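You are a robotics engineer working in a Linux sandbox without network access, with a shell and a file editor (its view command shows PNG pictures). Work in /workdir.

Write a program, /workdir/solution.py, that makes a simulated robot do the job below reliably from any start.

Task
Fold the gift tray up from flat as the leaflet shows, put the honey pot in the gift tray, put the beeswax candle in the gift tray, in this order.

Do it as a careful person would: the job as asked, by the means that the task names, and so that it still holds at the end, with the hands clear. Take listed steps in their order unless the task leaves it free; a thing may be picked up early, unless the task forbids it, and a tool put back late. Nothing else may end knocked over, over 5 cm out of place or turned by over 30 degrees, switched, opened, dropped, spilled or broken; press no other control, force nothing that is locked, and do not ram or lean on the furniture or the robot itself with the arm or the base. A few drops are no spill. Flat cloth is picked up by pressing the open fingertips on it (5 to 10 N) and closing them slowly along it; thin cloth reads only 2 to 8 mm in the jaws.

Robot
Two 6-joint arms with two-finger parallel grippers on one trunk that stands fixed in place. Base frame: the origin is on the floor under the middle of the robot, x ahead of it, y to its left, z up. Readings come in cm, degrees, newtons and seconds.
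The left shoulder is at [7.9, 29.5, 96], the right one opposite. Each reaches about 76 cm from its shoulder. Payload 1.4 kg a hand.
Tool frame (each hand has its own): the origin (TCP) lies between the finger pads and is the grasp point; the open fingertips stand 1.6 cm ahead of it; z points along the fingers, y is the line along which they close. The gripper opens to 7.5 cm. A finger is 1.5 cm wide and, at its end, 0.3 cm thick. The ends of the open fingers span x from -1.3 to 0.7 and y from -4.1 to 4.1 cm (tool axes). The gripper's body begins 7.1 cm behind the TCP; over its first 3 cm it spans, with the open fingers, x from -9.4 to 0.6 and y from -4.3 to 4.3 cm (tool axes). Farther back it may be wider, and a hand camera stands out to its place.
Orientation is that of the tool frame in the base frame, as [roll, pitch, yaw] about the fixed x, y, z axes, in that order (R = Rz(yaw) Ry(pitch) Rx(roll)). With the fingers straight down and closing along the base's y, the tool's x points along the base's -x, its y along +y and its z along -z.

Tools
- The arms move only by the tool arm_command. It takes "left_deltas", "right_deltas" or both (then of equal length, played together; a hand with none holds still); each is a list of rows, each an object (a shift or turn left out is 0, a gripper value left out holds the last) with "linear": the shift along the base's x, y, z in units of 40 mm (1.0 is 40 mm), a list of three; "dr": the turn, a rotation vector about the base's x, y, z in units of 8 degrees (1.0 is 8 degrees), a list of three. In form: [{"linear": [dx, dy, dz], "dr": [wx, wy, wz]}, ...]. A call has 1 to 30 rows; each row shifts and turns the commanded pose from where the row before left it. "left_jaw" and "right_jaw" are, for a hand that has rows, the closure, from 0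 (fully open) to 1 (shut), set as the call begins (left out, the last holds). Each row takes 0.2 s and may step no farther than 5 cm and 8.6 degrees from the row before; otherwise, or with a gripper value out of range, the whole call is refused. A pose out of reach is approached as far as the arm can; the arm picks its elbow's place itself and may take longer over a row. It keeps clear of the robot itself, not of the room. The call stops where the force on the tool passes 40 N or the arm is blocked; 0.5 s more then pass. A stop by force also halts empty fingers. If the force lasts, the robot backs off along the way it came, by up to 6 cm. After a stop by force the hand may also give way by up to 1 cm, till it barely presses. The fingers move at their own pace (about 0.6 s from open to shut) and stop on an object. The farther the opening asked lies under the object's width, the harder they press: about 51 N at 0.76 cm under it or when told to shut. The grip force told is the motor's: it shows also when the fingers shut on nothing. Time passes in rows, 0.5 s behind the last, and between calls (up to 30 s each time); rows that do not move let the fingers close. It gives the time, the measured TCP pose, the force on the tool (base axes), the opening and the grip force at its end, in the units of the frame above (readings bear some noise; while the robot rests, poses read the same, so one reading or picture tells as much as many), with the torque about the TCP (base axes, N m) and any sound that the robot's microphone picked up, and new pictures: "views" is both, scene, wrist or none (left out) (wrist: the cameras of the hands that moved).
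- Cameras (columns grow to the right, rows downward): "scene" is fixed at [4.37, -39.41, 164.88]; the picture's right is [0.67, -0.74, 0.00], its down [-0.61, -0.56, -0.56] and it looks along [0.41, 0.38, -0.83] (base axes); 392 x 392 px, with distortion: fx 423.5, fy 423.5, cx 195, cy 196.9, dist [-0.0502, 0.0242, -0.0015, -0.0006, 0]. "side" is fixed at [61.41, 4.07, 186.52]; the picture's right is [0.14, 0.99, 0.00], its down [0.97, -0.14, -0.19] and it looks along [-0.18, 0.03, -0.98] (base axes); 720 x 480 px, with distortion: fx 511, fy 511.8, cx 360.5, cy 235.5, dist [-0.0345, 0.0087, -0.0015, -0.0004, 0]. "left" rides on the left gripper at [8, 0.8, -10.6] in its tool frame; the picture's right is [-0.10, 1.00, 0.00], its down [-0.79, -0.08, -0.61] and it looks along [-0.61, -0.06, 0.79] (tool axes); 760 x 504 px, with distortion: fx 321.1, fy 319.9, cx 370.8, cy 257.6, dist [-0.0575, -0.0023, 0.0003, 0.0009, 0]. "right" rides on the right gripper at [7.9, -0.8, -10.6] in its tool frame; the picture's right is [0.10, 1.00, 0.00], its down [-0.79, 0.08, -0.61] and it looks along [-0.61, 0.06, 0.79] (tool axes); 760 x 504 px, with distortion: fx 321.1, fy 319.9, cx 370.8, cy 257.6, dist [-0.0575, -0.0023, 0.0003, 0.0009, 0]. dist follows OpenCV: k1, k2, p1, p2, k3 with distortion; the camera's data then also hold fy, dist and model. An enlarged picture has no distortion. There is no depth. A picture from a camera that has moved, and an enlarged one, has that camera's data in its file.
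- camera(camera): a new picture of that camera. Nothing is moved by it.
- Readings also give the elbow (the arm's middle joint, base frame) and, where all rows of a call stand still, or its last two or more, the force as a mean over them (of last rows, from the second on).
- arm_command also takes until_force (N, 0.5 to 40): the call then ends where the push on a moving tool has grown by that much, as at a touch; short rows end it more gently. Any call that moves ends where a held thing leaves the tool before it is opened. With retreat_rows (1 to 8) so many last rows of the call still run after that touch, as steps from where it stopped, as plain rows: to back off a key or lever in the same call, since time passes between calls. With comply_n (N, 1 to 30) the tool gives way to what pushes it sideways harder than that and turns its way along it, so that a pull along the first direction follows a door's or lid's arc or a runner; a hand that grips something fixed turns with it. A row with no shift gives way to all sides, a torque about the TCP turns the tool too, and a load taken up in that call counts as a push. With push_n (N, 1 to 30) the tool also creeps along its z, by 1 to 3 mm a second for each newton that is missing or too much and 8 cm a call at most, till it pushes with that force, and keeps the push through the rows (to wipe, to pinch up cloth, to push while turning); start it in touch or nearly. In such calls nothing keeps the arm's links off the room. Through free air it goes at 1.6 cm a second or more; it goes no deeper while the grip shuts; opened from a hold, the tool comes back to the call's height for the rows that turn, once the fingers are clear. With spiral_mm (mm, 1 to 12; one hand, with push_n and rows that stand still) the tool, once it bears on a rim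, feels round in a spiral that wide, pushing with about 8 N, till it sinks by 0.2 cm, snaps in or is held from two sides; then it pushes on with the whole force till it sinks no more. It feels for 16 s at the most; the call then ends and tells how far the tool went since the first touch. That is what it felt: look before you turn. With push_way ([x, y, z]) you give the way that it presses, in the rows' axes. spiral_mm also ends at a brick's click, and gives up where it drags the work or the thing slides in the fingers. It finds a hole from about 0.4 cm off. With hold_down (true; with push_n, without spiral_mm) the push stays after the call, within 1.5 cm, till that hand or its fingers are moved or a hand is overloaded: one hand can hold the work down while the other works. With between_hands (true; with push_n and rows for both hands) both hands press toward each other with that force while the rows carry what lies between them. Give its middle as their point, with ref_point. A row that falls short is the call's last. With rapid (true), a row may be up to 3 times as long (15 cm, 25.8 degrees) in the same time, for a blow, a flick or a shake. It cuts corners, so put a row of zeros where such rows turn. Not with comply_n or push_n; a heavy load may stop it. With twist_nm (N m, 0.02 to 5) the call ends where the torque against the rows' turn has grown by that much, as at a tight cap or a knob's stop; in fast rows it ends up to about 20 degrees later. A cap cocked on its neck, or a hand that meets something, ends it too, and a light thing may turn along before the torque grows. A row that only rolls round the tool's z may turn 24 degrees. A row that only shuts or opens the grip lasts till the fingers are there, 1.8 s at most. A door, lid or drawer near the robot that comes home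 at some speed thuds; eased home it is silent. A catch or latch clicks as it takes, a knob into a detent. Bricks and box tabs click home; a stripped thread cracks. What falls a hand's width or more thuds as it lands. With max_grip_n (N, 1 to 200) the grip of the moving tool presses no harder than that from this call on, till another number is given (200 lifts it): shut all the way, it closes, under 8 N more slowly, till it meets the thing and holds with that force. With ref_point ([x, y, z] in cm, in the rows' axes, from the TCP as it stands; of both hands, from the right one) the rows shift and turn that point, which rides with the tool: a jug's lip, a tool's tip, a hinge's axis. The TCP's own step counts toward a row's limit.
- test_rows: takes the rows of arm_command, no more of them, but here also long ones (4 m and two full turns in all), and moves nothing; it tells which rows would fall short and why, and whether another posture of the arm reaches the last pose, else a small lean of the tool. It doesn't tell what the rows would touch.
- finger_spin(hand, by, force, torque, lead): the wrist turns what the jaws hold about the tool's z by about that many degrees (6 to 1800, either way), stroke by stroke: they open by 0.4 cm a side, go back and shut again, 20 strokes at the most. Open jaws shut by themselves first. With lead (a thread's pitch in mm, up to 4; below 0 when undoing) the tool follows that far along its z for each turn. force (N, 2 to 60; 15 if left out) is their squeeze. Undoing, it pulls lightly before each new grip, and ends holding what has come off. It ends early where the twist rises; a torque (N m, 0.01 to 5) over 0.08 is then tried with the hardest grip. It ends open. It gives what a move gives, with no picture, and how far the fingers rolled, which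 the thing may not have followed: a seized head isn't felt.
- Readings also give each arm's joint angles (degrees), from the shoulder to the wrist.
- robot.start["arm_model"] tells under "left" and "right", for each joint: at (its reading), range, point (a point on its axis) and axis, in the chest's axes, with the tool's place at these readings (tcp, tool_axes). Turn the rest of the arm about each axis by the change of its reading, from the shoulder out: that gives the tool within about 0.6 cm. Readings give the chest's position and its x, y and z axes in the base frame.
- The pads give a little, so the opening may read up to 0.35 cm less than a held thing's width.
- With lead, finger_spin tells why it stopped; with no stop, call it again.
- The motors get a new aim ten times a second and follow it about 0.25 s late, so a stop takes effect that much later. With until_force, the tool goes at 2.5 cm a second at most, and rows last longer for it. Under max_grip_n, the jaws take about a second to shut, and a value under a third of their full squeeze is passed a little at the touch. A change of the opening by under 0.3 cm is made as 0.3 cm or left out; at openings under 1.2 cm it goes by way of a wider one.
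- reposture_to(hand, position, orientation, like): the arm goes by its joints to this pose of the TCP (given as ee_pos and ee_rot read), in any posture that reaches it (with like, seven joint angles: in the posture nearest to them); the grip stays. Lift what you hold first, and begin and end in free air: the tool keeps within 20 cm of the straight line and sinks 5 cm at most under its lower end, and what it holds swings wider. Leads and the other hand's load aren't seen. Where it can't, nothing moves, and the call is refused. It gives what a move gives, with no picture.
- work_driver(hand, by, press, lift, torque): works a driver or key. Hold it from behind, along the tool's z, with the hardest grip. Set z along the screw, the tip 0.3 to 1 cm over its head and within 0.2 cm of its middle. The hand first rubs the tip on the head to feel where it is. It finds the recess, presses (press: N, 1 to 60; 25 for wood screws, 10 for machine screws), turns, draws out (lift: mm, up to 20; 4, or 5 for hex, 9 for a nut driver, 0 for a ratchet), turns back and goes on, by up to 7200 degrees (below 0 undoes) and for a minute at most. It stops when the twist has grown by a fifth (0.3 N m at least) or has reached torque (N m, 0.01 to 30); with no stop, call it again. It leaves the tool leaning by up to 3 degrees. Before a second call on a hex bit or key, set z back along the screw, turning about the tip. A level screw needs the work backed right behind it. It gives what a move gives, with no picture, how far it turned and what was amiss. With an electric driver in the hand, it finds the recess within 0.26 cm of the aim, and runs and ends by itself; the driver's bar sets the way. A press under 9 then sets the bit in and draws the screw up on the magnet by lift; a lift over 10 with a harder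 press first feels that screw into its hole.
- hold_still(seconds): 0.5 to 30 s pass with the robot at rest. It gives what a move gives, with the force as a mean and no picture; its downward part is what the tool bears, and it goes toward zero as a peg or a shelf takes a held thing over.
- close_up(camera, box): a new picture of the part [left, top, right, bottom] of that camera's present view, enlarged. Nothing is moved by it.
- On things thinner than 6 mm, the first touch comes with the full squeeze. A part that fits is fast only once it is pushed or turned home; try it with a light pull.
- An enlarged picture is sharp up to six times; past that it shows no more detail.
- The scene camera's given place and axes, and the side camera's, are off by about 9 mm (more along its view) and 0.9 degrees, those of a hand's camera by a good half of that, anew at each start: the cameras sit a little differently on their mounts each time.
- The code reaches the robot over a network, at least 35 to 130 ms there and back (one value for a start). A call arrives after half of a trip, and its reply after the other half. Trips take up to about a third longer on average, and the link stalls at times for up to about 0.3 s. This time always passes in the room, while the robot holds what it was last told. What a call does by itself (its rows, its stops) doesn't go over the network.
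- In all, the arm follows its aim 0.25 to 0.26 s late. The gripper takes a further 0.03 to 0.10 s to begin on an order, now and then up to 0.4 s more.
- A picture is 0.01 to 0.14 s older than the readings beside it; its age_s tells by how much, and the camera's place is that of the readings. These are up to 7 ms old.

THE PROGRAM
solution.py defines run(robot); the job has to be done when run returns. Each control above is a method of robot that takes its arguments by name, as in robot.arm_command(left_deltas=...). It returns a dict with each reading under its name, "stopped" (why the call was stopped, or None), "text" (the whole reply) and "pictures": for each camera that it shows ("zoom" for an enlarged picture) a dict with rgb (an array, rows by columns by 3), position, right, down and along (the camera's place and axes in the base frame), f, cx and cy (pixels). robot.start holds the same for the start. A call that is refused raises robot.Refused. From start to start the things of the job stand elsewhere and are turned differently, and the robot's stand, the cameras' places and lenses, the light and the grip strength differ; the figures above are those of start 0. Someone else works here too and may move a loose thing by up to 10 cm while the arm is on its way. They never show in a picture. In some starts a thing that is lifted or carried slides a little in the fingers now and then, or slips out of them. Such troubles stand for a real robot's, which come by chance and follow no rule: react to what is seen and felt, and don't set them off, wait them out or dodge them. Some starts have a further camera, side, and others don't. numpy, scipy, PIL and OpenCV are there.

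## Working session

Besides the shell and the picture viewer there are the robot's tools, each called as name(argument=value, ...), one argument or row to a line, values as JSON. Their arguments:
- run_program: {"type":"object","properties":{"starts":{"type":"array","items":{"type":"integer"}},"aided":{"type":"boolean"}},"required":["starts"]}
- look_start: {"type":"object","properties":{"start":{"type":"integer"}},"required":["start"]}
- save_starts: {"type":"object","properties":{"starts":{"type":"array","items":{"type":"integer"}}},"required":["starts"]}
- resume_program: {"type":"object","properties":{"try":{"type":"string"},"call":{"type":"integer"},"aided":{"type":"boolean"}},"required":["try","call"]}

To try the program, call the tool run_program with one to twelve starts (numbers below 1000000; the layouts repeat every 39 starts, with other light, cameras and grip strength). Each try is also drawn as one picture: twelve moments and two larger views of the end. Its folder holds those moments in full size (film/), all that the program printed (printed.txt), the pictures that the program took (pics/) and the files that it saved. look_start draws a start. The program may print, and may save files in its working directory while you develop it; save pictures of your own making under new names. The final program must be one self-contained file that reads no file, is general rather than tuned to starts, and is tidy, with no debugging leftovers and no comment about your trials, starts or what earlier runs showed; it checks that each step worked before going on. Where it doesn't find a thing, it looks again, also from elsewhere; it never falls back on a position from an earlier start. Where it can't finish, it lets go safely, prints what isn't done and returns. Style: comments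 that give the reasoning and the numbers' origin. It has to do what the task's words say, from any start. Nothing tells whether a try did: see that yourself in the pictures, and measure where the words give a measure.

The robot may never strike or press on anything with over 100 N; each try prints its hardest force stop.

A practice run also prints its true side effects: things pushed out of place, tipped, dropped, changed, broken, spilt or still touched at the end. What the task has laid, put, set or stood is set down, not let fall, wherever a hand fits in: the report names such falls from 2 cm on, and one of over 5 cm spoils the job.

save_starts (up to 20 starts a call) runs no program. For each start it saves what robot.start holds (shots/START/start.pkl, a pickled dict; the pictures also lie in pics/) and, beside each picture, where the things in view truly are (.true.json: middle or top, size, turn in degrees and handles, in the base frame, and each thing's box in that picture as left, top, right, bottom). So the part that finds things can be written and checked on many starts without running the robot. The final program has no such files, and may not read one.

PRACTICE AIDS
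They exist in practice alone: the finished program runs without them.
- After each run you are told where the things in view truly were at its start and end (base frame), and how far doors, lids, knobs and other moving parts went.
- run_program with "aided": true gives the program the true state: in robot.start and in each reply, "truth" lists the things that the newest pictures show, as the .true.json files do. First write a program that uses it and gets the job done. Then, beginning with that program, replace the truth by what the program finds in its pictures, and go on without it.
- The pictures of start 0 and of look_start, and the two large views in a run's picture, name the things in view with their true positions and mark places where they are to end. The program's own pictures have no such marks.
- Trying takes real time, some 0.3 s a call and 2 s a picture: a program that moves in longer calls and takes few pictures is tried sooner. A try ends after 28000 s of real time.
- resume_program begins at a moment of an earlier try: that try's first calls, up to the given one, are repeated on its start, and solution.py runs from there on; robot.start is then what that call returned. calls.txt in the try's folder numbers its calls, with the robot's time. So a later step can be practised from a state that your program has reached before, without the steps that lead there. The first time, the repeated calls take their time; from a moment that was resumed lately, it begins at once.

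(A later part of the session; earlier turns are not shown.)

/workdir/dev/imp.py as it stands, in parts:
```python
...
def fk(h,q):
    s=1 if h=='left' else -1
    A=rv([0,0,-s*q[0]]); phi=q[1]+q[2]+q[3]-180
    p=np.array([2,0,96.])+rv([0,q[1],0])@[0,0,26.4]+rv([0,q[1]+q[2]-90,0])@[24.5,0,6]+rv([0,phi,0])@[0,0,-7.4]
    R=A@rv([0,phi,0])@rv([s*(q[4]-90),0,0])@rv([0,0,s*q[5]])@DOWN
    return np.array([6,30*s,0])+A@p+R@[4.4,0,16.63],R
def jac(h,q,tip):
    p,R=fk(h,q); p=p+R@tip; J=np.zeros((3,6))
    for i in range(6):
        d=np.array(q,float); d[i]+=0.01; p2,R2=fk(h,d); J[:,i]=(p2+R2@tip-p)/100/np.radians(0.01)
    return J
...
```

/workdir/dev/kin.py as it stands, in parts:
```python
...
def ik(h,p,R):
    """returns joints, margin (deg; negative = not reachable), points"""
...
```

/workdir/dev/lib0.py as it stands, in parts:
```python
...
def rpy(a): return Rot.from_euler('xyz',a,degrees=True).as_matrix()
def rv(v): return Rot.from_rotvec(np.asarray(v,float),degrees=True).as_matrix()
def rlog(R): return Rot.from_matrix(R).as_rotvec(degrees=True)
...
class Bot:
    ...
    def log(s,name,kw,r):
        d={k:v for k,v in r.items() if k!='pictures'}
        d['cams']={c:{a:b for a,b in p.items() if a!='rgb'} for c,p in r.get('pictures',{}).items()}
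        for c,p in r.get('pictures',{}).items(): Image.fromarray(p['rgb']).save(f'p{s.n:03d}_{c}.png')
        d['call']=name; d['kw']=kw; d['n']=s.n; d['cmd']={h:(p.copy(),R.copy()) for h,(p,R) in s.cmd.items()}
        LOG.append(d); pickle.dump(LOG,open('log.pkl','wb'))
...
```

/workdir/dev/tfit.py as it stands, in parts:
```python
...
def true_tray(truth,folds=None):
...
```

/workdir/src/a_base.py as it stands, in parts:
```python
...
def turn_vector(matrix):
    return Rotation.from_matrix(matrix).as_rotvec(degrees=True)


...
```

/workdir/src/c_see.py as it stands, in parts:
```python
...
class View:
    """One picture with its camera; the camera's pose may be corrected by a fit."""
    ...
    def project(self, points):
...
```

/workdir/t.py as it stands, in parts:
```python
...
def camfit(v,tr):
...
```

```bash
cd /workdir; cat > t2.py <<'EOF'
exec(open('t.py').read().split('ims=[]')[0])
from scipy.spatial.transform import Rotation as Rot
src=open('dev/lib0.py').read().split('LOG=[]')[0]; exec(src)
exec(open('dev/imp.py').read().split('class Imp')[0])
from scipy.optimize import least_squares
D={}
for d in sys.argv[1:]:
    L=pickle.load(open(f'runs/{d}/log.pkl','rb')); tr=true_tray(L[0]['truth'])
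    for c in ('left','right'):
        out=[]
        for n,l in enumerate(L):
            if c not in l['cams']: continue
            pic=dict(l['cams'][c]); pic['rgb']=np.array(Image.open(f'runs/{d}/p{n:03d}_{c}.png'))
            v=View(pic); p0,A0=v.position.copy(),v.axes.copy()
            x,us,fo,med=camfit(v,tr)
            p=np.array(l[c+'_ee_pos']);R=rpy(l[c+'_ee_rot']); Q=v.axes.T@A0
            t=v.position+Q@(p-p0)-p
            out.append(dict(n=n,q=np.array(l[c+'_joint angles']),p=p,R=R,p0=p0,A0=A0,p1=v.position.copy(),A1=v.axes.copy(),us=us,fo=fo,med=med))
            print(d,c,n,np.round(np.delete(l[c+'_joint angles'],2)),'dTCP',t,'rot',turn_vector(Q),us,fo,round(med,2))
        D[d,c]=out
pickle.dump(D,open('cal.pkl','wb'))
EOF
python3 t2.py 017_start18 017_start33 017_start5
```

```text
017_start18 left 0 [-27.   6.  94.  80.  91. -26.] dTCP [-0.23  0.13  0.52] rot [-2.48 -1.3  -3.89] 269 235 0.38
017_start18 left 1 [36. 42. 72. 57. 99. 17.] dTCP [-0.42  0.43 -0.03] rot [-0.07  1.54 -4.2 ] 236 219 0.33
017_start18 left 2 [ 38.  42.  76.  49.  72. -46.] dTCP [-0.06  0.8  -0.25] rot [-0.45 -0.37 -3.56] 187 174 0.36
017_start18 left 3 [38. 48. 59. 57. 98. 84.] dTCP [-0.18 -0.13 -0.06] rot [ 0.49  0.79 -4.73] 180 161 0.36
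017_start18 left 4 [36. 53. 56. 57. 74. 29.] dTCP [-0.52  0.15  0.1 ] rot [-0.54 -0.53 -3.95] 198 179 0.39
017_start18 left 5 [ 48.  42.  82.  41. 114. -19.] dTCP [-0.22  0.85 -0.56] rot [ 1.26  2.34 -3.73] 205 187 0.38
017_start18 left 6 [ 24.  28. 110.  19.  61.  59.] dTCP [-0.46 -0.02  0.48] rot [-0.63 -1.68 -4.2 ] 260 223 0.34
017_start18 left 7 [ 57.  47.  78.  40. 119. -71.] dTCP [ 0.43  1.02 -0.51] rot [ 1.84  1.89 -3.35] 217 186 0.38
017_start18 left 8 [ 59.  41.  80.  36. 126. -20.] dTCP [-0.18 -1.63 -2.01] rot [ 5.4  -1.66 -3.56] 171 125 0.67
017_start18 left 9 [ 34.  43.  75.  55.  80. 107.] dTCP [-0.07 -0.26  0.29] rot [-0.81 -0.2  -4.64] 197 174 0.37
017_start18 left 10 [ 51.  46.  65.  58. 104.  -4.] dTCP [-0.29  0.68 -0.37] rot [ 0.51  1.77 -3.4 ] 220 186 0.39
017_start18 left 11 [ 33.  48.  59.  62.  77. -92.] dTCP [ 0.26  0.57 -0.1 ] rot [-0.52 -0.11 -3.98] 259 232 0.39
017_start18 left 12 [ 33.  49.  49.  67.  68. -62.] dTCP [ 0.05  0.5  -0.11] rot [-0.77 -1.03 -4.42] 193 178 0.34
017_start18 left 13 [33. 70. 24. 71. 70. 21.] dTCP [-0.45  0.2   0.12] rot [-0.83 -1.   -4.61] 186 160 0.35
017_start18 left 14 [ 54.  54.  61.  48. 107. -63.] dTCP [ 0.27  1.03 -0.73] rot [ 1.52  1.79 -3.91] 175 155 0.36
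017_start18 right 0 [-42.  22.  82.  75.  90. -41.] dTCP [-0.71  0.91  0.22] rot [1.08 1.17 2.89] 236 182 0.29
017_start18 right 16 [ 25.  22.  96.  55.  80. -66.] dTCP [-0.59 -0.69  0.09] rot [-2.    0.33  2.56] 230 211 0.39
017_start18 right 17 [34. 40. 80. 64. 97.  4.] dTCP [-0.19  0.14  0.11] rot [-1.13  1.12  3.22] 227 193 0.38
017_start18 right 18 [11. 34. 91. 44. 66. 32.] dTCP [-0.28  0.62  0.01] rot [-1.56 -0.19  3.04] 204 179 0.38
017_start18 right 19 [25. 30. 95. 54. 89. 33.] dTCP [-0.04  0.64 -0.04] rot [-0.68  0.82  2.63] 247 207 0.38
017_start18 right 20 [36. 38. 82. 60. 93. 15.] dTCP [-0.17  0.28  0.03] rot [-1.39  0.71  2.49] 245 201 0.38
017_start18 right 21 [ 22.  48.  59.  63.  71. -36.] dTCP [-0.66 -0.2  -0.01] rot [-1.73 -0.11  2.41] 185 173 0.37
017_start18 right 22 [22. 44. 72. 61. 72. 27.] dTCP [-0.22  0.36  0.06] rot [-0.93  0.05  3.14] 230 214 0.37
017_start18 right 23 [ 38.  10. 116.  31. 111. -20.] dTCP [-0.52 -0.26 -0.46] rot [-2.98  1.71  1.79] 244 212 0.38
017_start18 right 24 [27. 36. 72. 67. 86. 25.] dTCP [-0.23  0.43  0.11] rot [-1.71 -0.03  3.42] 253 240 0.35
017_start18 right 25 [ 39.  36.  88.  36.  98. -94.] dTCP [ 0.14 -1.12 -0.28] rot [-2.82  0.28  1.8 ] 212 188 0.36
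017_start18 right 26 [23. 34. 89. 55. 83. 64.] dTCP [ 0.19  0.66 -0.11] rot [-1.3   0.04  3.3 ] 198 180 0.33
017_start18 right 27 [23. 21. 99. 54. 80. -3.] dTCP [-0.57  0.14  0.07] rot [-1.58  0.67  2.37] 245 214 0.36
017_start18 right 28 [  25.   30.   93.   49.   78. -104.] dTCP [-0.09 -1.08 -0.17] rot [-1.97  0.04  2.02] 209 186 0.37
017_start18 right 29 [ 31.  31.  86.  54.  94. -98.] dTCP [-0.08 -0.99 -0.06] rot [-1.79  0.64  2.87] 227 208 0.36
017_start33 left 0 [-2. 16. 91. 73. 91. -3.] dTCP [-0.85  0.63  0.71] rot [ 0.04 -1.06 -0.47] 278 255 0.37
017_start33 left 1 [ 23.  16. 113.  41.  97.   1.] dTCP [-0.71  0.99  0.34] rot [ 0.16 -0.75 -0.51] 255 231 0.38
017_start33 left 2 [ 23.  16. 116.  39.  69. -62.] dTCP [0.45 1.14 0.  ] rot [ 0.02 -0.43  0.17] 183 170 0.35
017_start33 left 3 [ 26.  18. 108.  39.  95.  70.] dTCP [-0.95  0.1   0.06] rot [ 1.39 -0.98 -0.63] 184 163 0.37
017_start33 left 4 [ 23.  25. 104.  40.  72.  14.] dTCP [-0.66  0.78  0.02] rot [ 0.45 -1.21  0.19] 218 193 0.4
017_start33 left 5 [ 37.  11. 128.  20. 111. -31.] dTCP [0.01 1.26 0.48] rot [-0.14 -0.04 -0.4 ] 207 187 0.38
017_start33 left 6 [ 51.  16. 128.  18. 117. -76.] dTCP [0.65 0.75 0.76] rot [ 0.43  0.12 -0.17] 231 189 0.38
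017_start33 left 7 [ 51.  16. 128.  18. 117. -76.] dTCP [0.67 0.72 0.77] rot [ 0.56  0.08 -0.31] 232 190 0.39
017_start33 left 8 [ 15.  29. 112.  28.  70.  32.] dTCP [-0.85  0.49  0.05] rot [ 0.91 -1.54 -0.65] 188 170 0.38
017_start33 left 9 [ 25.  50.  67.  71.  81. -85.] dTCP [1.01 0.85 0.25] rot [-0.43 -0.27  0.63] 236 179 0.34
017_start33 left 10 [  23.   45.   79.   66.   84. -116.] dTCP [0.95 0.22 0.1 ] rot [ 0.02  0.62 -0.28] 260 212 0.38
017_start33 left 12 [ 24.  27. 106.  39.  87.  58.] dTCP [-0.86  0.32  0.09] rot [ 1.03 -1.02 -0.38] 194 173 0.34
017_start33 left 13 [ 19.  46.  68.  80.  66. -91.] dTCP [ 0.96  0.87 -0.04] rot [-0.27 -0.26  0.12] 212 185 0.41
017_start33 left 14 [ 16.  51.  77.  51.  51. -11.] dTCP [-0.43  0.87 -0.22] rot [ 0.1  -1.2  -0.27] 142 132 0.34
017_start33 left 15 [ 40.  45.  85.  50.  92. -66.] dTCP [0.76 0.96 0.21] rot [ 0.01  0.25 -0.06] 176 142 0.37
017_start33 right 0 [43. 14. 83. 83. 89. 42.] dTCP [ 0.2  -0.29 -0.27] rot [0.06 0.96 0.19] 269 237 0.36
017_start33 right 17 [ 47.  30.  84.  57.  83. -45.] dTCP [ 0.34 -0.04 -0.48] rot [-0.1   1.33  0.02] 213 201 0.39
017_start33 right 18 [34. 30. 96. 32. 71. 53.] dTCP [ 0.35 -0.51 -0.52] rot [-0.08  0.69  1.13] 202 183 0.37
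017_start33 right 19 [ 40.  55.  47.  63.  71. -20.] dTCP [ 0.71 -0.06 -0.4 ] rot [ 0.31  1.08 -0.23] 167 167 0.37
017_start33 right 20 [41. 49. 64. 59. 74. 45.] dTCP [ 0.65 -0.74 -0.77] rot [-0.07  1.06  0.63] 230 217 0.38
017_start33 right 21 [ 44.  46.  70.  61.  85. -96.] dTCP [-0.03 -0.14 -0.82] rot [ 0.27  1.75 -0.44] 220 194 0.4
017_start33 right 22 [45. 46. 55. 72. 85. 42.] dTCP [ 0.7  -0.64 -0.59] rot [-0.19  0.93  0.62] 250 236 0.38
017_start33 right 23 [ 57.  56.  52.  58. 104. -79.] dTCP [ 0.32 -0.25 -1.15] rot [-0.41  1.59  0.12] 204 169 0.36
017_start33 right 24 [44. 40. 80. 56. 84. 84.] dTCP [ 0.2  -0.78 -0.76] rot [-0.56  1.11  0.73] 202 182 0.38
017_start33 right 25 [ 46.  40.  80.  51.  82. -85.] dTCP [ 0.07 -0.13 -0.69] rot [-0.12  1.58 -0.27] 217 181 0.37
017_start33 right 26 [ 50.  46.  60.  67.  97. -80.] dTCP [ 0.18 -0.03 -0.9 ] rot [0.34 1.66 0.26] 228 207 0.35
017_start33 right 27 [ 46.  46.  59.  63.  75. -30.] dTCP [ 0.31  0.1  -0.56] rot [-0.15  0.97  0.93] 180 173 0.36
017_start33 right 28 [ 60.  33.  89.  49. 116. -63.] dTCP [ 0.26 -0.25 -1.29] rot [-0.34  2.33  0.01] 199 182 0.34
017_start33 right 29 [40. 47. 58. 51. 75. 63.] dTCP [ 0.4  -0.53 -0.69] rot [-0.41  0.34  1.32] 158 137 0.39
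017_start33 right 30 [ 54.  42.  82.  45. 112. -50.] dTCP [ 0.46 -0.32 -1.17] rot [-0.17  1.87 -0.07] 173 129 0.42
017_start5 left 0 [-46.   4.  99.  78.  91. -46.] dTCP [-0.83 -0.68  0.65] rot [-2.5   1.22  2.86] 256 245 0.31
017_start5 left 1 [ 27.   4. 125.  36.  94.  74.] dTCP [-0.33 -0.44 -0.01] rot [-0.28  1.69  2.23] 189 169 0.4
017_start5 left 2 [ 29.  23. 101.  53.  87. -23.] dTCP [-0.95  1.28  0.36] rot [1.24 2.19 3.59] 176 171 0.38
017_start5 left 3 [  20.    8.  121.   47.   76. -106.] dTCP [-0.04  1.84 -0.13] rot [1.81 2.13 3.07] 260 226 0.4
017_start5 left 4 [ 20.   6. 116.  53.  66. -77.] dTCP [-0.45  1.68 -0.22] rot [1.95 2.49 1.75] 202 182 0.35
017_start5 left 5 [ 20.  18. 115.  39.  67.   8.] dTCP [-1.14  0.54  0.5 ] rot [0.66 3.21 1.94] 195 178 0.39
017_start5 left 6 [ 28.   2. 123.  48.  92. -80.] dTCP [-0.27  2.    0.16] rot [1.26 1.72 3.42] 257 211 0.38
017_start5 left 7 [ 15.  17. 104.  54.  74.  33.] dTCP [-0.79 -0.38  0.65] rot [0.07 2.49 1.9 ] 196 191 0.35
017_start5 left 8 [  31.    3.  132.   39.   95. -100.] dTCP [0.17 2.06 0.17] rot [1.51 1.22 3.55] 246 205 0.38
017_start5 left 9 [  8.  14. 121.  40.  69.  71.] dTCP [ 0.04 -0.77  0.68] rot [-0.31  2.06  2.09] 180 178 0.39
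017_start5 left 10 [26. 25. 93. 60. 84. 42.] dTCP [-0.67 -0.27  0.5 ] rot [0.45 1.82 3.21] 211 191 0.4
017_start5 left 11 [  3.  22. 103.  57.  61.  22.] dTCP [-0.62 -0.39  0.88] rot [0.03 3.57 2.38] 199 194 0.38
017_start5 left 12 [ 35.  27. 100.  72. 110. -66.] dTCP [0.07 1.62 1.08] rot [ 2.03 -0.16  3.03] 209 108 0.34
017_start5 left 13 [  2.  22. 122.  38.  53.  45.] dTCP [-0.12 -0.53  0.99] rot [-0.3   3.19  1.54] 237 218 0.38
017_start5 left 14 [ 14.  16. 107.  53.  74. -11.] dTCP [-1.14  0.42  0.44] rot [0.21 3.05 3.07] 185 183 0.38
017_start5 right 0 [45. 19. 87. 74. 90. 44.] dTCP [-0.24 -0.42  0.7 ] rot [-1.68  1.21  0.52] 275 252 0.39
017_start5 right 16 [47. 36. 78. 45. 79. 70.] dTCP [ 0.14 -1.02  0.24] rot [-3.05  1.09  0.64] 164 154 0.39
017_start5 right 17 [46. 39. 76. 47. 79.  7.] dTCP [-0.42 -1.19  0.27] rot [-1.75  1.31  0.57] 206 185 0.32
017_start5 right 18 [55. 53. 43. 74. 99. 98.] dTCP [ 0.49 -0.4   0.12] rot [-2.92  1.21  0.51] 152 146 0.37
017_start5 right 19 [ 39.  26.  93.  43.  60. -40.] dTCP [-0.38 -1.68  0.  ] rot [-1.56  1.86  0.52] 224 192 0.36
017_start5 right 20 [  64.   44.   70.   59.  108. -103.] dTCP [ 0.93 -1.75  0.07] rot [-3.19  1.87  0.03] 210 189 0.37
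017_start5 right 21 [ 49.  43.  71.  54.  72. -40.] dTCP [-0.15 -1.77 -0.01] rot [-2.15  1.65  0.82] 199 178 0.35
017_start5 right 22 [ 53.  32.  83.  52.  82. -90.] dTCP [ 0.49 -2.05 -0.12] rot [-2.54  1.92  0.24] 209 190 0.38
017_start5 right 23 [ 60.  33.  84.  55.  99. -78.] dTCP [ 0.47 -1.9   0.26] rot [-2.38  1.5   0.67] 219 200 0.36
017_start5 right 24 [38. 34. 86. 43. 66. 48.] dTCP [-0.11 -0.8   0.65] rot [-1.63  0.94  0.87] 193 172 0.4
017_start5 right 25 [ 50.  34.  84.  45.  79. -30.] dTCP [-0.17 -1.78  0.01] rot [-1.98  1.79  0.1 ] 217 192 0.38
017_start5 right 26 [39. 34. 88. 42. 74. 17.] dTCP [-0.33 -1.04  0.47] rot [-1.65  1.27  1.19] 225 203 0.37
017_start5 right 27 [ 39.  34. 103.  14.  59. 100.] dTCP [ 0.48 -0.9   0.24] rot [-1.96  0.88  0.74] 196 158 0.36
017_start5 right 28 [37. 34. 94. 37. 62. 45.] dTCP [ 0.02 -0.68  0.62] rot [-1.5   1.54  0.21] 205 182 0.42
017_start5 right 29 [ 61.  35.  81.  47. 107. -39.] dTCP [ 0.05 -1.73 -0.22] rot [-2.68  2.14  0.26] 207 191 0.36
```

```bash
cd /workdir; cat > t3.py <<'EOF'
exec(open('dev/tfit.py').read())
from scipy.spatial.transform import Rotation as Rot
exec(open('dev/lib0.py').read().split('LOG=[]')[0]); exec(open('dev/imp.py').read().split('class Imp')[0]); exec(open('dev/kin.py').read().split('TIP=')[0])
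from scipy.optimize import least_squares
D=pickle.load(open('cal.pkl','rb'))
for key,out in D.items():
    h=key[1]; out=[o for o in out if o['fo']>0.78*o['us'] and o['med']<0.5]
    for mode in ('mount+rigid','mount+q','mount+q+t','mount+q+base','mount+q+sag'):
        def pred(x,o):
            q=ik(h,o['p'],o['R'])[0]; p,R=o['p'],o['R']
            if mode=='mount+rigid': p2,R2=p+x[12:15],rv(x[6:9])@R
            else:
                dq=x[6:12].copy()
                if 'sag' in mode:
                    J=jac(h,q,np.array([2,0,-10.])); dq=dq+x[12:18]*J[2]*5
                p2,R2=fk(h,q+dq)
                if mode.endswith('+t'): p2=p2+x[12:15]
                if 'base' in mode: p2=rv(x[15:18])@(p2-[0,0,96])+[0,0,96]+x[12:15]; R2=rv(x[15:18])@R2
            c=R.T@(o['p0']-p)+x[:3]; A=rv(x[3:6])@R.T@o['A0'].T
            return p2+R2@c,(R2@A).T
        def res(x,pr=True):
            r=[]
            for o in out:
                c,A=pred(x,o); loc=o['A0']@(o['p']-o['p0'])
                r.append(np.r_[(c+A.T@loc-o['p1']-o['A1'].T@loc)*10,rlog(A.T@o['A1'])*3])
            return np.r_[np.ravel(r),x*0.3] if pr else np.array(r)
        s=least_squares(res,np.zeros(18)); r=res(s.x,False)
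        print(key,len(out),mode,'mm',r[:,:3].std(0),'deg',r[:,3:].std(0)/3,'mount',s.x[:6],'q',s.x[6:12],s.x[12:])
EOF
python3 t3.py
```

```text
('017_start18', 'left') 14 mount+rigid mm [1.15 1.08 3.25] deg [0.42 0.68 0.48] mount [0.42 0.52 0.29 0.47 0.01 4.61] q [-0.68  1.    0.24  0.    0.    0.  ] [0.08 0.38 0.21 0.   0.   0.  ]
('017_start18', 'left') 14 mount+q mm [1.06 1.79 1.95] deg [0.33 0.3  0.42] mount [ 0.47  0.1  -0.09  0.1  -0.01  2.53] q [-0.83  0.49 -0.52  0.62 -1.67 -2.36] [0. 0. 0. 0. 0. 0.]
('017_start18', 'left') 14 mount+q+t mm [0.58 0.76 1.82] deg [0.32 0.31 0.42] mount [ 0.46  0.04  0.35  0.11 -0.01  2.38] q [-0.66  1.26 -0.   -0.66 -1.65 -2.34] [-0.1   0.31  1.21  0.    0.    0.  ]
('017_start18', 'left') 14 mount+q+base mm [0.52 0.76 1.02] deg [0.31 0.2  0.4 ] mount [0.45 0.07 0.32 0.2  0.08 2.13] q [-0.27  1.1  -0.08 -0.38 -2.39 -2.2 ] [ 0.12  0.39  0.44  0.7  -0.79  0.24]
('017_start18', 'left') 14 mount+q+sag mm [0.99 1.79 1.8 ] deg [0.34 0.23 0.33] mount [0.49 0.09 0.01 0.14 0.27 2.5 ] q [-0.85 -0.99  1.09  0.86 -1.68 -2.41] [-0.   -0.62  1.45 -2.3  -0.72 -2.27]
('017_start18', 'right') 14 mount+rigid mm [1.56 0.76 1.33] deg [0.24 0.29 0.46] mount [ 0.35  0.26 -0.09 -0.24  0.26 -2.7 ] q [-1.48  0.56  0.04  0.    0.    0.  ] [ 0.22 -0.21 -0.08  0.    0.    0.  ]
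('017_start18', 'right') 14 mount+q mm [1.6  0.93 1.05] deg [0.28 0.3  0.41] mount [ 0.32  0.56  0.02 -0.31  0.25 -1.53] q [-0.02  1.05 -1.74  1.78  1.11 -1.36] [0. 0. 0. 0. 0. 0.]
('017_start18', 'right') 14 mount+q+t mm [0.99 0.63 0.93] deg [0.28 0.29 0.42] mount [ 0.34  0.51 -0.25 -0.32  0.14 -1.55] q [-0.29 -0.36  0.42  1.2   1.14 -1.61] [ 0.55  0.57 -0.31  0.    0.    0.  ]
('017_start18', 'right') 14 mount+q+base mm [1.01 0.65 0.96] deg [0.24 0.27 0.41] mount [ 0.34  0.52 -0.19 -0.32  0.18 -1.6 ] q [-0.35 -1.39  0.49  1.17  1.36 -1.65] [ 0.54  0.63 -0.22 -0.22  0.99 -0.  ]
('017_start18', 'right') 14 mount+q+sag mm [1.2  0.79 0.82] deg [0.19 0.22 0.38] mount [ 0.5   0.5   0.16 -0.16  1.16 -1.42] q [ 0.03  1.59 -2.73  2.33  0.93 -1.37] [ 0.    0.44 -0.51 -2.93 -2.78 -1.33]
('017_start33', 'left') 14 mount+rigid mm [0.79 1.06 1.29] deg [0.2  0.17 0.33] mount [ 0.94  0.64 -0.07  0.19 -0.7   0.75] q [ 0.57 -0.31  0.41  0.   -0.    0.  ] [0.04 0.24 0.16 0.   0.   0.  ]
('017_start33', 'left') 14 mount+q mm [0.76 1.12 1.33] deg [0.2  0.22 0.36] mount [ 0.93  0.54 -0.13  0.17 -0.76  0.41] q [-0.15 -0.2   0.09  0.15  0.59 -0.21] [0. 0. 0. 0. 0. 0.]
('017_start33', 'left') 14 mount+q+t mm [0.7  0.88 1.44] deg [0.19 0.2  0.36] mount [ 0.91  0.55 -0.11  0.16 -0.77  0.43] q [-0.35 -0.22  0.84 -0.53  0.57 -0.38] [ 0.08 -0.19  0.31  0.    0.    0.  ]
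('017_start33', 'left') 14 mount+q+base mm [0.72 1.   0.83] deg [0.19 0.18 0.33] mount [ 0.92  0.57 -0.02  0.19 -0.73  0.26] q [-0.14  0.07  0.72 -0.73 -0.11 -0.31] [ 0.06 -0.08  0.07  0.7  -0.41  0.1 ]
('017_start33', 'left') 14 mount+q+sag mm [0.71 0.96 1.16] deg [0.18 0.2  0.32] mount [ 0.97  0.54 -0.01  0.18 -0.36  0.36] q [-0.15 -1.27  0.45  0.6   0.57 -0.19] [-0.   -0.48  0.49 -2.18 -1.3  -1.03]
('017_start33', 'right') 14 mount+rigid mm [1.58 1.3  2.48] deg [0.22 0.23 0.59] mount [-0.31 -0.26  0.33 -0.06 -0.25 -1.01] q [-0.15  1.46 -0.59  0.    0.   -0.  ] [ 0.2  -0.47 -0.43  0.    0.    0.  ]
('017_start33', 'right') 14 mount+q mm [1.28 1.09 1.46] deg [0.24 0.27 0.52] mount [-0.33 -0.27  0.35  0.14 -0.25 -0.87] q [-0.97  0.69 -0.28  0.71 -1.21 -0.33] [0. 0. 0. 0. 0. 0.]
('017_start33', 'right') 14 mount+q+t mm [1.25 0.95 1.52] deg [0.24 0.26 0.53] mount [-0.33 -0.28  0.38  0.15 -0.28 -0.91] q [-1.02  0.55  0.44  0.2  -1.22 -0.34] [0.05 0.11 0.23 0.   0.   0.  ]
('017_start33', 'right') 14 mount+q+base mm [0.98 0.83 1.05] deg [0.19 0.22 0.48] mount [-0.33 -0.27  0.5   0.08 -0.22 -0.34] q [-0.38 -1.17  0.57 -0.01 -2.45 -0.16] [ 0.5  -0.31 -0.69 -2.25  0.15 -0.15]
('017_start33', 'right') 14 mount+q+sag mm [1.26 1.13 1.39] deg [0.2  0.23 0.35] mount [-0.29 -0.26  0.45  0.12  0.14 -0.79] q [-0.98  0.02  0.21  0.96 -1.24 -0.33] [-0.   -0.27  0.59 -1.44 -1.26 -4.57]
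('017_start5', 'left') 14 mount+rigid mm [1.22 2.11 1.43] deg [0.76 0.3  0.51] mount [ 0.98 -1.05 -0.17  0.69  0.8  -3.2 ] q [ 0.67  1.11 -0.32 -0.    0.   -0.  ] [0.09 0.61 0.22 0.   0.   0.  ]
('017_start5', 'left') 14 mount+q mm [2.   1.78 1.02] deg [0.31 0.28 0.55] mount [ 0.96 -0.59 -0.41  0.42  0.67 -0.93] q [-0.86  1.05 -1.2   1.89  0.13  1.04] [0. 0. 0. 0. 0. 0.]
('017_start5', 'left') 14 mount+q+t mm [0.79 0.88 0.84] deg [0.32 0.26 0.53] mount [ 0.96 -0.6  -0.17  0.53  0.6  -1.39] q [ 0.05 -0.1   0.46  1.25  0.25  1.46] [0.73 0.35 0.31 0.   0.   0.  ]
('017_start5', 'left') 14 mount+q+base mm [0.79 0.84 0.89] deg [0.23 0.2  0.53] mount [ 0.95 -0.59 -0.17  0.49  0.63 -1.42] q [-0.13  0.52  0.26  1.37 -0.19  1.46] [ 0.6   0.4   0.01  0.32 -0.72 -0.15]
('017_start5', 'left') 14 mount+q+sag mm [1.91 1.73 0.74] deg [0.27 0.36 0.47] mount [ 1.03 -0.55 -0.41  0.4   1.05 -0.96] q [-0.82  1.95 -1.9   2.06  0.08  1.22] [ 0.    0.71 -0.5  -1.15 -1.11 -2.39]
('017_start5', 'right') 15 mount+rigid mm [1.16 1.34 2.07] deg [0.38 0.22 0.36] mount [ 0.55  0.38 -0.26 -0.37 -0.17 -0.73] q [-2.29  1.63 -0.14 -0.    0.   -0.  ] [ 0.42 -1.19 -0.1   0.    0.    0.  ]
('017_start5', 'right') 15 mount+q mm [1.26 1.29 1.03] deg [0.3  0.35 0.38] mount [ 0.52  0.44 -0.6  -0.1  -0.24 -0.8 ] q [-1.35  1.34 -1.53  3.07 -0.16 -1.16] [0. 0. 0. 0. 0. 0.]
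('017_start5', 'right') 15 mount+q+t mm [0.75 1.01 1.1 ] deg [0.27 0.29 0.4 ] mount [ 0.5   0.4  -0.55 -0.14 -0.37 -0.8 ] q [-0.75  0.65  0.87  1.47 -0.05 -0.63] [0.67 0.05 0.58 0.   0.   0.  ]
('017_start5', 'right') 15 mount+q+base mm [0.64 1.03 0.88] deg [0.26 0.23 0.36] mount [ 0.49  0.42 -0.56 -0.2  -0.34 -0.37] q [-0.48 -0.78  1.37  1.66 -0.81 -0.49] [ 1.05 -0.01 -0.33 -1.16 -0.3   0.07]
('017_start5', 'right') 15 mount+q+sag mm [1.18 1.34 1.01] deg [0.24 0.34 0.29] mount [ 0.57  0.44 -0.57 -0.13  0.08 -0.76] q [-1.36  1.32 -1.96  3.13 -0.19 -1.09] [ 0.    0.03 -0.25 -1.44 -0.95 -2.42]
```

```bash
cd /workdir; cat > t4.py <<'EOF'
exec(open('dev/tfit.py').read())
from scipy.spatial.transform import Rotation as Rot
exec(open('dev/lib0.py').read().split('LOG=[]')[0])
ims=[]
for d,c,n in (('017_start18','left',1),('017_start33','right',19),('017_start5','left',2)):
    L=pickle.load(open(f'runs/{d}/log.pkl','rb')); l=L[n]
    pic=dict(l['cams'][c]); pic['rgb']=np.array(Image.open(f'runs/{d}/p{n:03d}_{c}.png')); v=View(pic)
    p=np.array(l[c+'_ee_pos']);R=rpy(l[c+'_ee_rot'])
    print(R.T@(v.position-p), v.axes@R, v.focal,v.centre,v.dist)
    S=2.5; im=cv2.resize(v.rgb[200:504,140:600],None,fx=S,fy=S,interpolation=cv2.INTER_CUBIC)
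    im=(255*(im/255.)**0.6).astype('u1')
    for x in (-1.3,0.7):
        for y in (-4.1,-3.75,3.75,4.1):
            q=(v.project(p+R@[x,y,1.6])-[140,200]+0.5)*S
            cv2.circle(im,(int(q[0]),int(q[1])),2,(255,0,0) if x>0 else (0,0,255),-1)
    ims.append(im[:520])
Image.fromarray(np.vstack(ims)).save('v.png')
EOF
python3 t4.py
```

```text
[  7.98   0.76 -10.64] [[-0.1   1.    0.  ]
 [-0.79 -0.08 -0.61]
 [-0.61 -0.06  0.79]] [321.1 319.9] [370.8 257.6] [-0.06 -0.    0.    0.    0.  ]
[  8.01  -0.75 -10.71] [[ 0.1   1.    0.  ]
 [-0.79  0.08 -0.61]
 [-0.61  0.06  0.79]] [321.1 319.9] [370.8 257.6] [-0.06 -0.    0.    0.    0.  ]
[  7.93   0.78 -10.61] [[-0.1   1.   -0.  ]
 [-0.79 -0.08 -0.61]
 [-0.61 -0.06  0.79]] [321.1 319.9] [370.8 257.6] [-0.06 -0.    0.    0.    0.  ]
```

View /workdir/v.png

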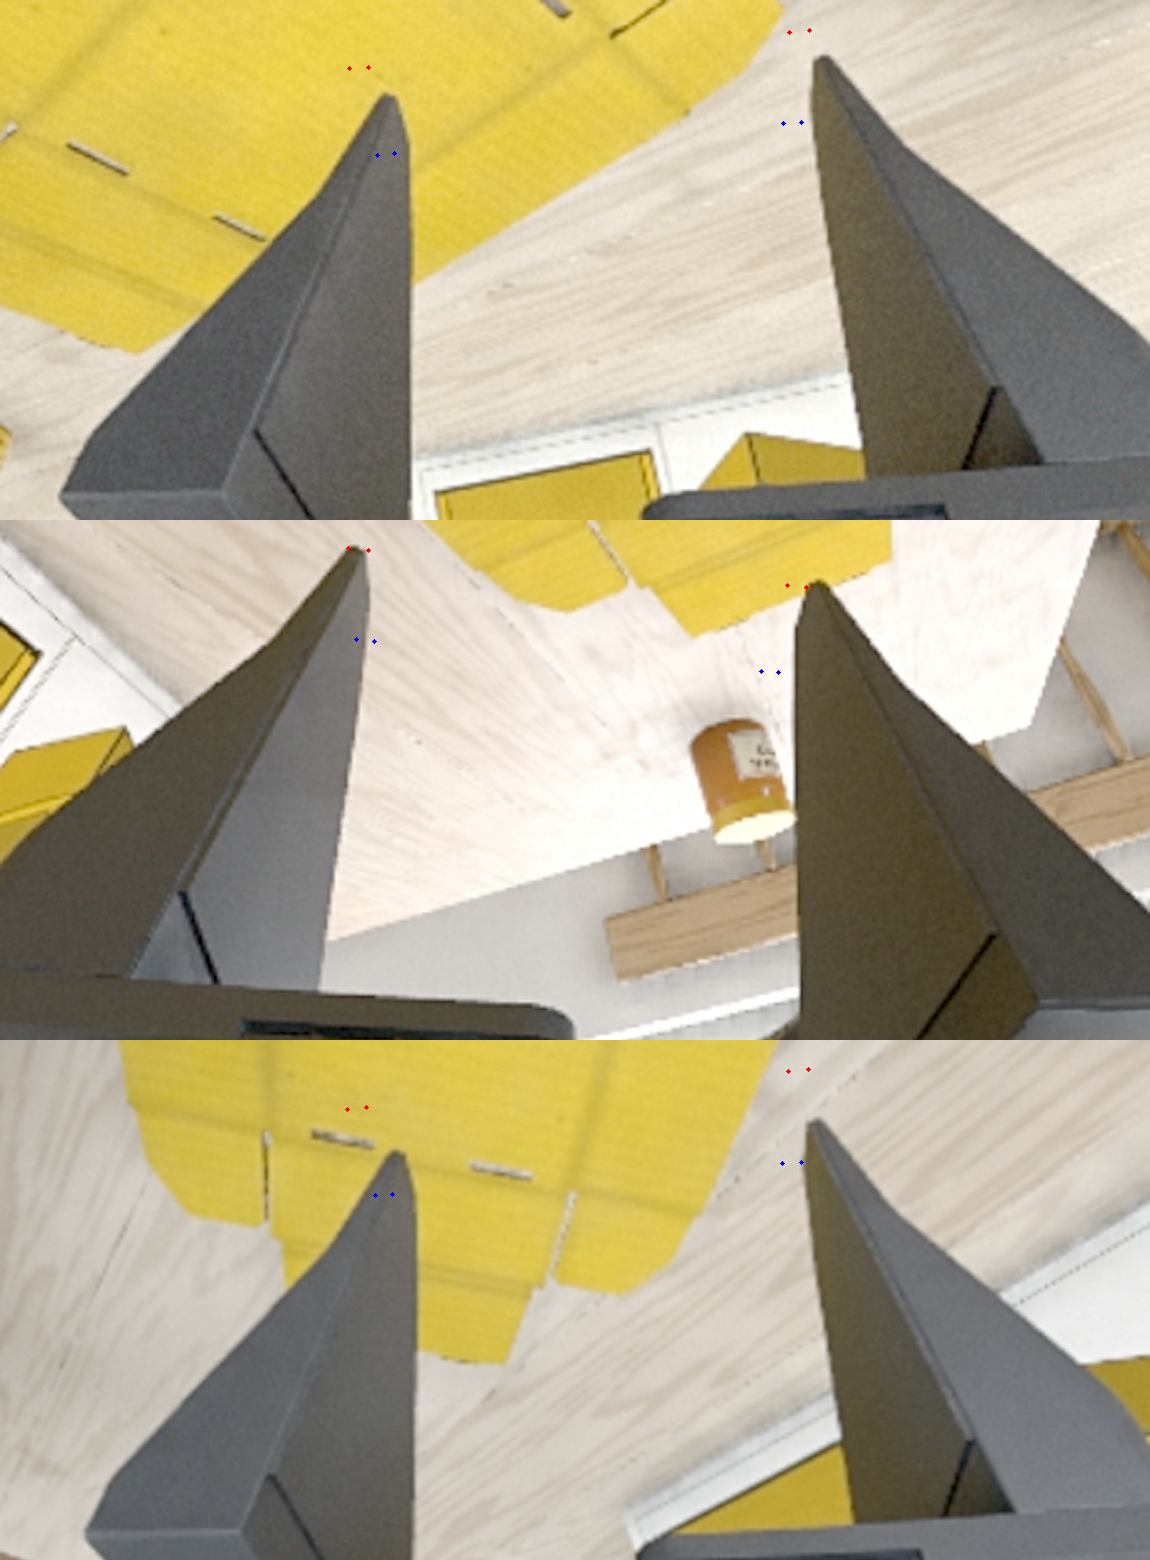

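```bash
cd /workdir; cat > t5.py <<'EOF'
exec(open('dev/tfit.py').read())
from scipy.spatial.transform import Rotation as Rot
exec(open('dev/lib0.py').read().split('LOG=[]')[0])
from scipy.optimize import least_squares
def tips(v,guess):
    bright=cv2.GaussianBlur(v.rgb.max(2).astype('f4'),(0,0),0.6); out=[]
    for g in guess:
        x0,y0=int(g[0])-45,int(g[1])-45; w=cv2.resize(bright[y0:y0+130,x0:x0+90],None,fx=3,fy=3)
        lo,hi=np.percentile(w,[8,70]); lab,n=ndimage.label(cv2.morphologyEx((w<(lo+hi)/2).astype('u1'),cv2.MORPH_OPEN,np.ones((7,7))))
        k=np.bincount(lab[-1],minlength=2)[1:].argmax()+1
        ys,xs=np.nonzero(lab==k)
        if not len(ys): out.append([np.nan]*2); continue
        top=ys<ys.min()+6; out.append([x0+(xs[top].mean()+0.5)/3-0.5,y0+(ys.min()+0.5)/3-0.5])
    return np.array(out)
M={('017_start18','left'):[0.45,0.07,0.32,0.2,0.08],('017_start18','right'):[0.34,0.52,-0.19,-0.32,0.18],('017_start33','left'):[0.92,0.57,-0.02,0.19,-0.73],('017_start33','right'):[-0.33,-0.27,0.45,0.1,-0.22],('017_start5','left'):[0.95,-0.59,-0.17,0.49,0.63],('017_start5','right'):[0.49,0.42,-0.56,-0.2,-0.34]}
obs=[]
for (d,c),m in M.items():
    L=pickle.load(open(f'runs/{d}/log.pkl','rb')); T=[]
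    for n,l in enumerate(L):
        if c not in l['cams']: continue
        pic=dict(l['cams'][c]); pic['rgb']=np.array(Image.open(f'runs/{d}/p{n:03d}_{c}.png')); v=View(pic)
        p=np.array(l[c+'_ee_pos']);R=rpy(l[c+'_ee_rot'])
        v.position=R.T@(v.position-p); v.axes=v.axes@R
        T.append(tips(v,v.project([[0.55,-3.87,1.55],[0.55,3.87,1.55]])))
        loc=v.position,v.axes
    T=np.array(T); t=np.nanmedian(T,0); print(d,c,t.ravel(),np.nanmedian(abs(T-t),0).ravel(),(abs(T-t).max((1,2))<2).mean())
    v.position=np.array([8,0.8 if c=='left' else -0.8,-10.62])+m[:3]; v.axes=v.axes@rv([m[3],m[4],0]).T; obs.append((v,t))
def res(x): return np.ravel([v.project([[x[0],-x[1],x[2]],[x[0],x[1],x[2]]])-t for v,t in obs])
s=least_squares(res,[0.55,3.87,1.55]); print(s.x,res(s.x).reshape(6,4))
s=least_squares(lambda x:res([x[0],x[1],1.58]),[0.55,3.87]); print(s.x,s.fun.reshape(6,4))
EOF
python3 t5.py
```

```text
017_start18 left [294.41 237.33 469.25 221.67] [0.02 0.   0.02 0.  ] 0.9333333333333333
017_start18 right [263.71 218.33 439.49 234.67] [0.07 0.   0.06 0.  ] 0.9333333333333333
017_start33 left [279.06 240.67 448.89 226.33] [0.04 0.   0.09 0.  ] 0.9333333333333333
017_start33 right [281.17 210.   466.85 224.  ] [0.06 0.   0.08 0.  ] 0.8666666666666667
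017_start5 left [297.89 244.   466.26 231.33] [0.04 0.   0.05 0.  ] 0.8
017_start5 right [273.63 213.   441.96 226.33] [0.07 0.   0.09 0.  ] 0.9333333333333333
[-1.28  4.95  4.75] [[-7.38  0.98 -5.83  2.49]
 [ 5.07 -0.5   3.02 -3.22]
 [ 2.27 -2.39  3.15 -1.95]
 [ 1.56  1.81 -2.27  3.48]
 [ 4.86 -0.76  7.07 -1.22]
 [ 0.12  0.42  1.94  0.87]]
[0.71 3.95] [[-11.73   2.35  -9.37   3.82]
 [  6.3   -1.09   4.39  -3.76]
 [ -3.15  -0.06  -3.     0.48]
 [  5.82   0.24   4.36   2.22]
 [  4.4    0.9    5.96   0.54]
 [  2.2   -0.38   3.26   0.06]]
```

```bash
cd /workdir; cat > t6.py <<'EOF'
exec(open('t5.py').read().split('M={')[0])
exec(open('dev/imp.py').read().split('class Imp')[0]); exec(open('dev/kin.py').read().split('TIP=')[0])
D=pickle.load(open('cal.pkl','rb'))
TP=dict(zip(D,np.array([[294.41,237.33,469.25,221.67],[263.71,218.33,439.49,234.67],[279.06,240.67,448.89,226.33],[281.17,210.,466.85,224.],[297.89,244.,466.26,231.33],[273.63,213.,441.96,226.33]])))
L=pickle.load(open('runs/017_start18/log.pkl','rb')); pic=dict(L[0]['cams']['left']); pic['rgb']=np.zeros((20,20,3),'u1'); v=View(pic)
SG=np.r_[[0.5]*3,[0.4]*3,[2]*6,[1]*3]
for k in D:
    D[k]=[o for o in D[k] if o['fo']>0.78*o['us'] and o['med']<0.5]
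    for o in D[k]: o['q']=ik(k[1],o['p'],o['R'])[0]
def res1(key,x,tip):
    h=key[1]; r=[]
    for o in D[key]:
        p2,R2=fk(h,o['q']+x[6:12]); p2=p2+x[12:15]
        c0=o['R'].T@(o['p0']-o['p'])+x[:3]; A0=rv(x[3:6])@o['R'].T@o['A0'].T
        c,A=p2+R2@c0,(R2@A0).T; loc=o['A0']@(o['p']-o['p0'])
        r.append(np.r_[(c+A.T@loc-o['p1']-o['A1'].T@loc)*10,rlog(A.T@o['A1'])*3])
    v.position=np.array([8,0.77 if h=='left' else -0.77,-10.62])+x[:3]; v.axes=A0.T
    return np.r_[np.ravel(r),x/SG,(v.project([[tip[0],-tip[1],tip[2]],tip]).ravel()-TP[key])/0.7]
def solve(tip):
    S={k:least_squares(lambda x:res1(k,x,tip),np.zeros(15)) for k in D}; return S
def tot(tip): return np.concatenate([s.fun for s in solve(tip).values()])
s=least_squares(tot,[0.6,3.9,1.55],diff_step=0.02,max_nfev=4); print(s.x)
for k,a in solve(s.x).items(): print(k,a.x,a.fun[-4:]*0.7,a.fun[:-19].reshape(-1,6).std(0)/[1,1,1,3,3,3])
EOF
time python3 t6.py
```

```text
[0.88 3.85 1.3 ]
('017_start18', 'left') [ 0.47 -0.34  0.14  0.09 -0.02  0.54 -0.61  1.12  0.05 -0.57 -1.64 -4.12 -0.02  0.27  0.94] [-0.16  0.26  0.65  0.26] [0.6  0.98 1.81 0.31 0.32 0.42]
('017_start18', 'right') [ 0.35  0.63 -0.   -0.27  0.16 -0.87 -0.29 -0.25  0.19  1.29  1.1  -2.25  0.47  0.52 -0.08] [-0.32 -0.2  -0.57 -0.53] [1.08 0.84 0.93 0.28 0.3  0.42]
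('017_start33', 'left') [ 0.91  0.42 -0.06  0.14 -0.71 -0.02 -0.39 -0.17  0.74 -0.52  0.54 -0.86  0.04 -0.18  0.35] [-0.07 -0.4  -0.3   0.14] [0.77 0.89 1.43 0.2  0.21 0.35]
('017_start33', 'right') [-0.33 -0.01  0.43  0.13 -0.26  0.37 -1.03  0.53  0.39  0.26 -1.21 -1.65  0.04  0.1   0.25] [ 0.64 -0.1  -0.43  0.4 ] [1.32 0.93 1.49 0.25 0.26 0.53]
('017_start5', 'left') [ 0.96 -0.35 -0.26  0.49  0.57 -0.19 -0.02 -0.01  0.54  1.12  0.24  2.58  0.72  0.3   0.3 ] [-0.22  0.03 -0.14  0.2 ] [0.73 0.96 0.86 0.32 0.25 0.54]
('017_start5', 'right') [ 0.51  0.53 -0.56 -0.13 -0.34 -0.11 -0.72  0.61  0.85  1.51 -0.05 -1.27  0.68  0.04  0.54] [-0.57 -0.46  0.14  0.3 ] [0.73 1.01 1.13 0.27 0.29 0.39]
real	0m15.347s
user	0m15.515s
sys	0m0.024s
```

```bash
cd /workdir; cat > t7.py <<'EOF'
exec(open('t5.py').read().split('def tips')[0])
exec(open('dev/imp.py').read().split('class Imp')[0]); exec(open('dev/kin.py').read().split('TIP=')[0])
import matplotlib; matplotlib.use('Agg'); import matplotlib.pyplot as plt
fig,ax=plt.subplots(6,6,figsize=(15,12),sharey=True)
k=0
for d in ('017_start18','017_start33','017_start5'):
    L=pickle.load(open(f'runs/{d}/log.pkl','rb'))
    for h in ('left','right'):
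        E=[];Dq=[];Q=[]
        for a,l in zip(L,L[1:]):
            if h+'_deltas' not in l['kw']: continue
            if any('reach' in x for x in l): break
            qm=lambda l: ik(h,np.array(l[h+'_ee_pos']),rpy(l[h+'_ee_rot']))[0]
            qc=ik(h,*l['cmd'][h])[0]; E.append(qc-qm(l)); Dq.append(qc-qm(a)); Q.append(jac(h,qc,np.array([-3,0,-10.]))[2])
        E=np.array(E);Dq=np.array(Dq);Q=np.array(Q)
        for j in range(6): ax[k,j].scatter(np.clip(Dq[:,j],-30,30),E[:,j],c=abs(Q[:,j])); ax[k,j].grid(); ax[k,j].set_ylim(-2.5,2.5)
        k+=1
plt.tight_layout(); plt.savefig('v.png',dpi=70)
EOF
python3 t7.py
```

```text
Traceback (most recent call last):
  File "/workdir/t7.py", line 3, in <module>
    import matplotlib; matplotlib.use('Agg'); import matplotlib.pyplot as plt
    ^^^^^^^^^^^^^^^^^
ModuleNotFoundError: No module named 'matplotlib'
```

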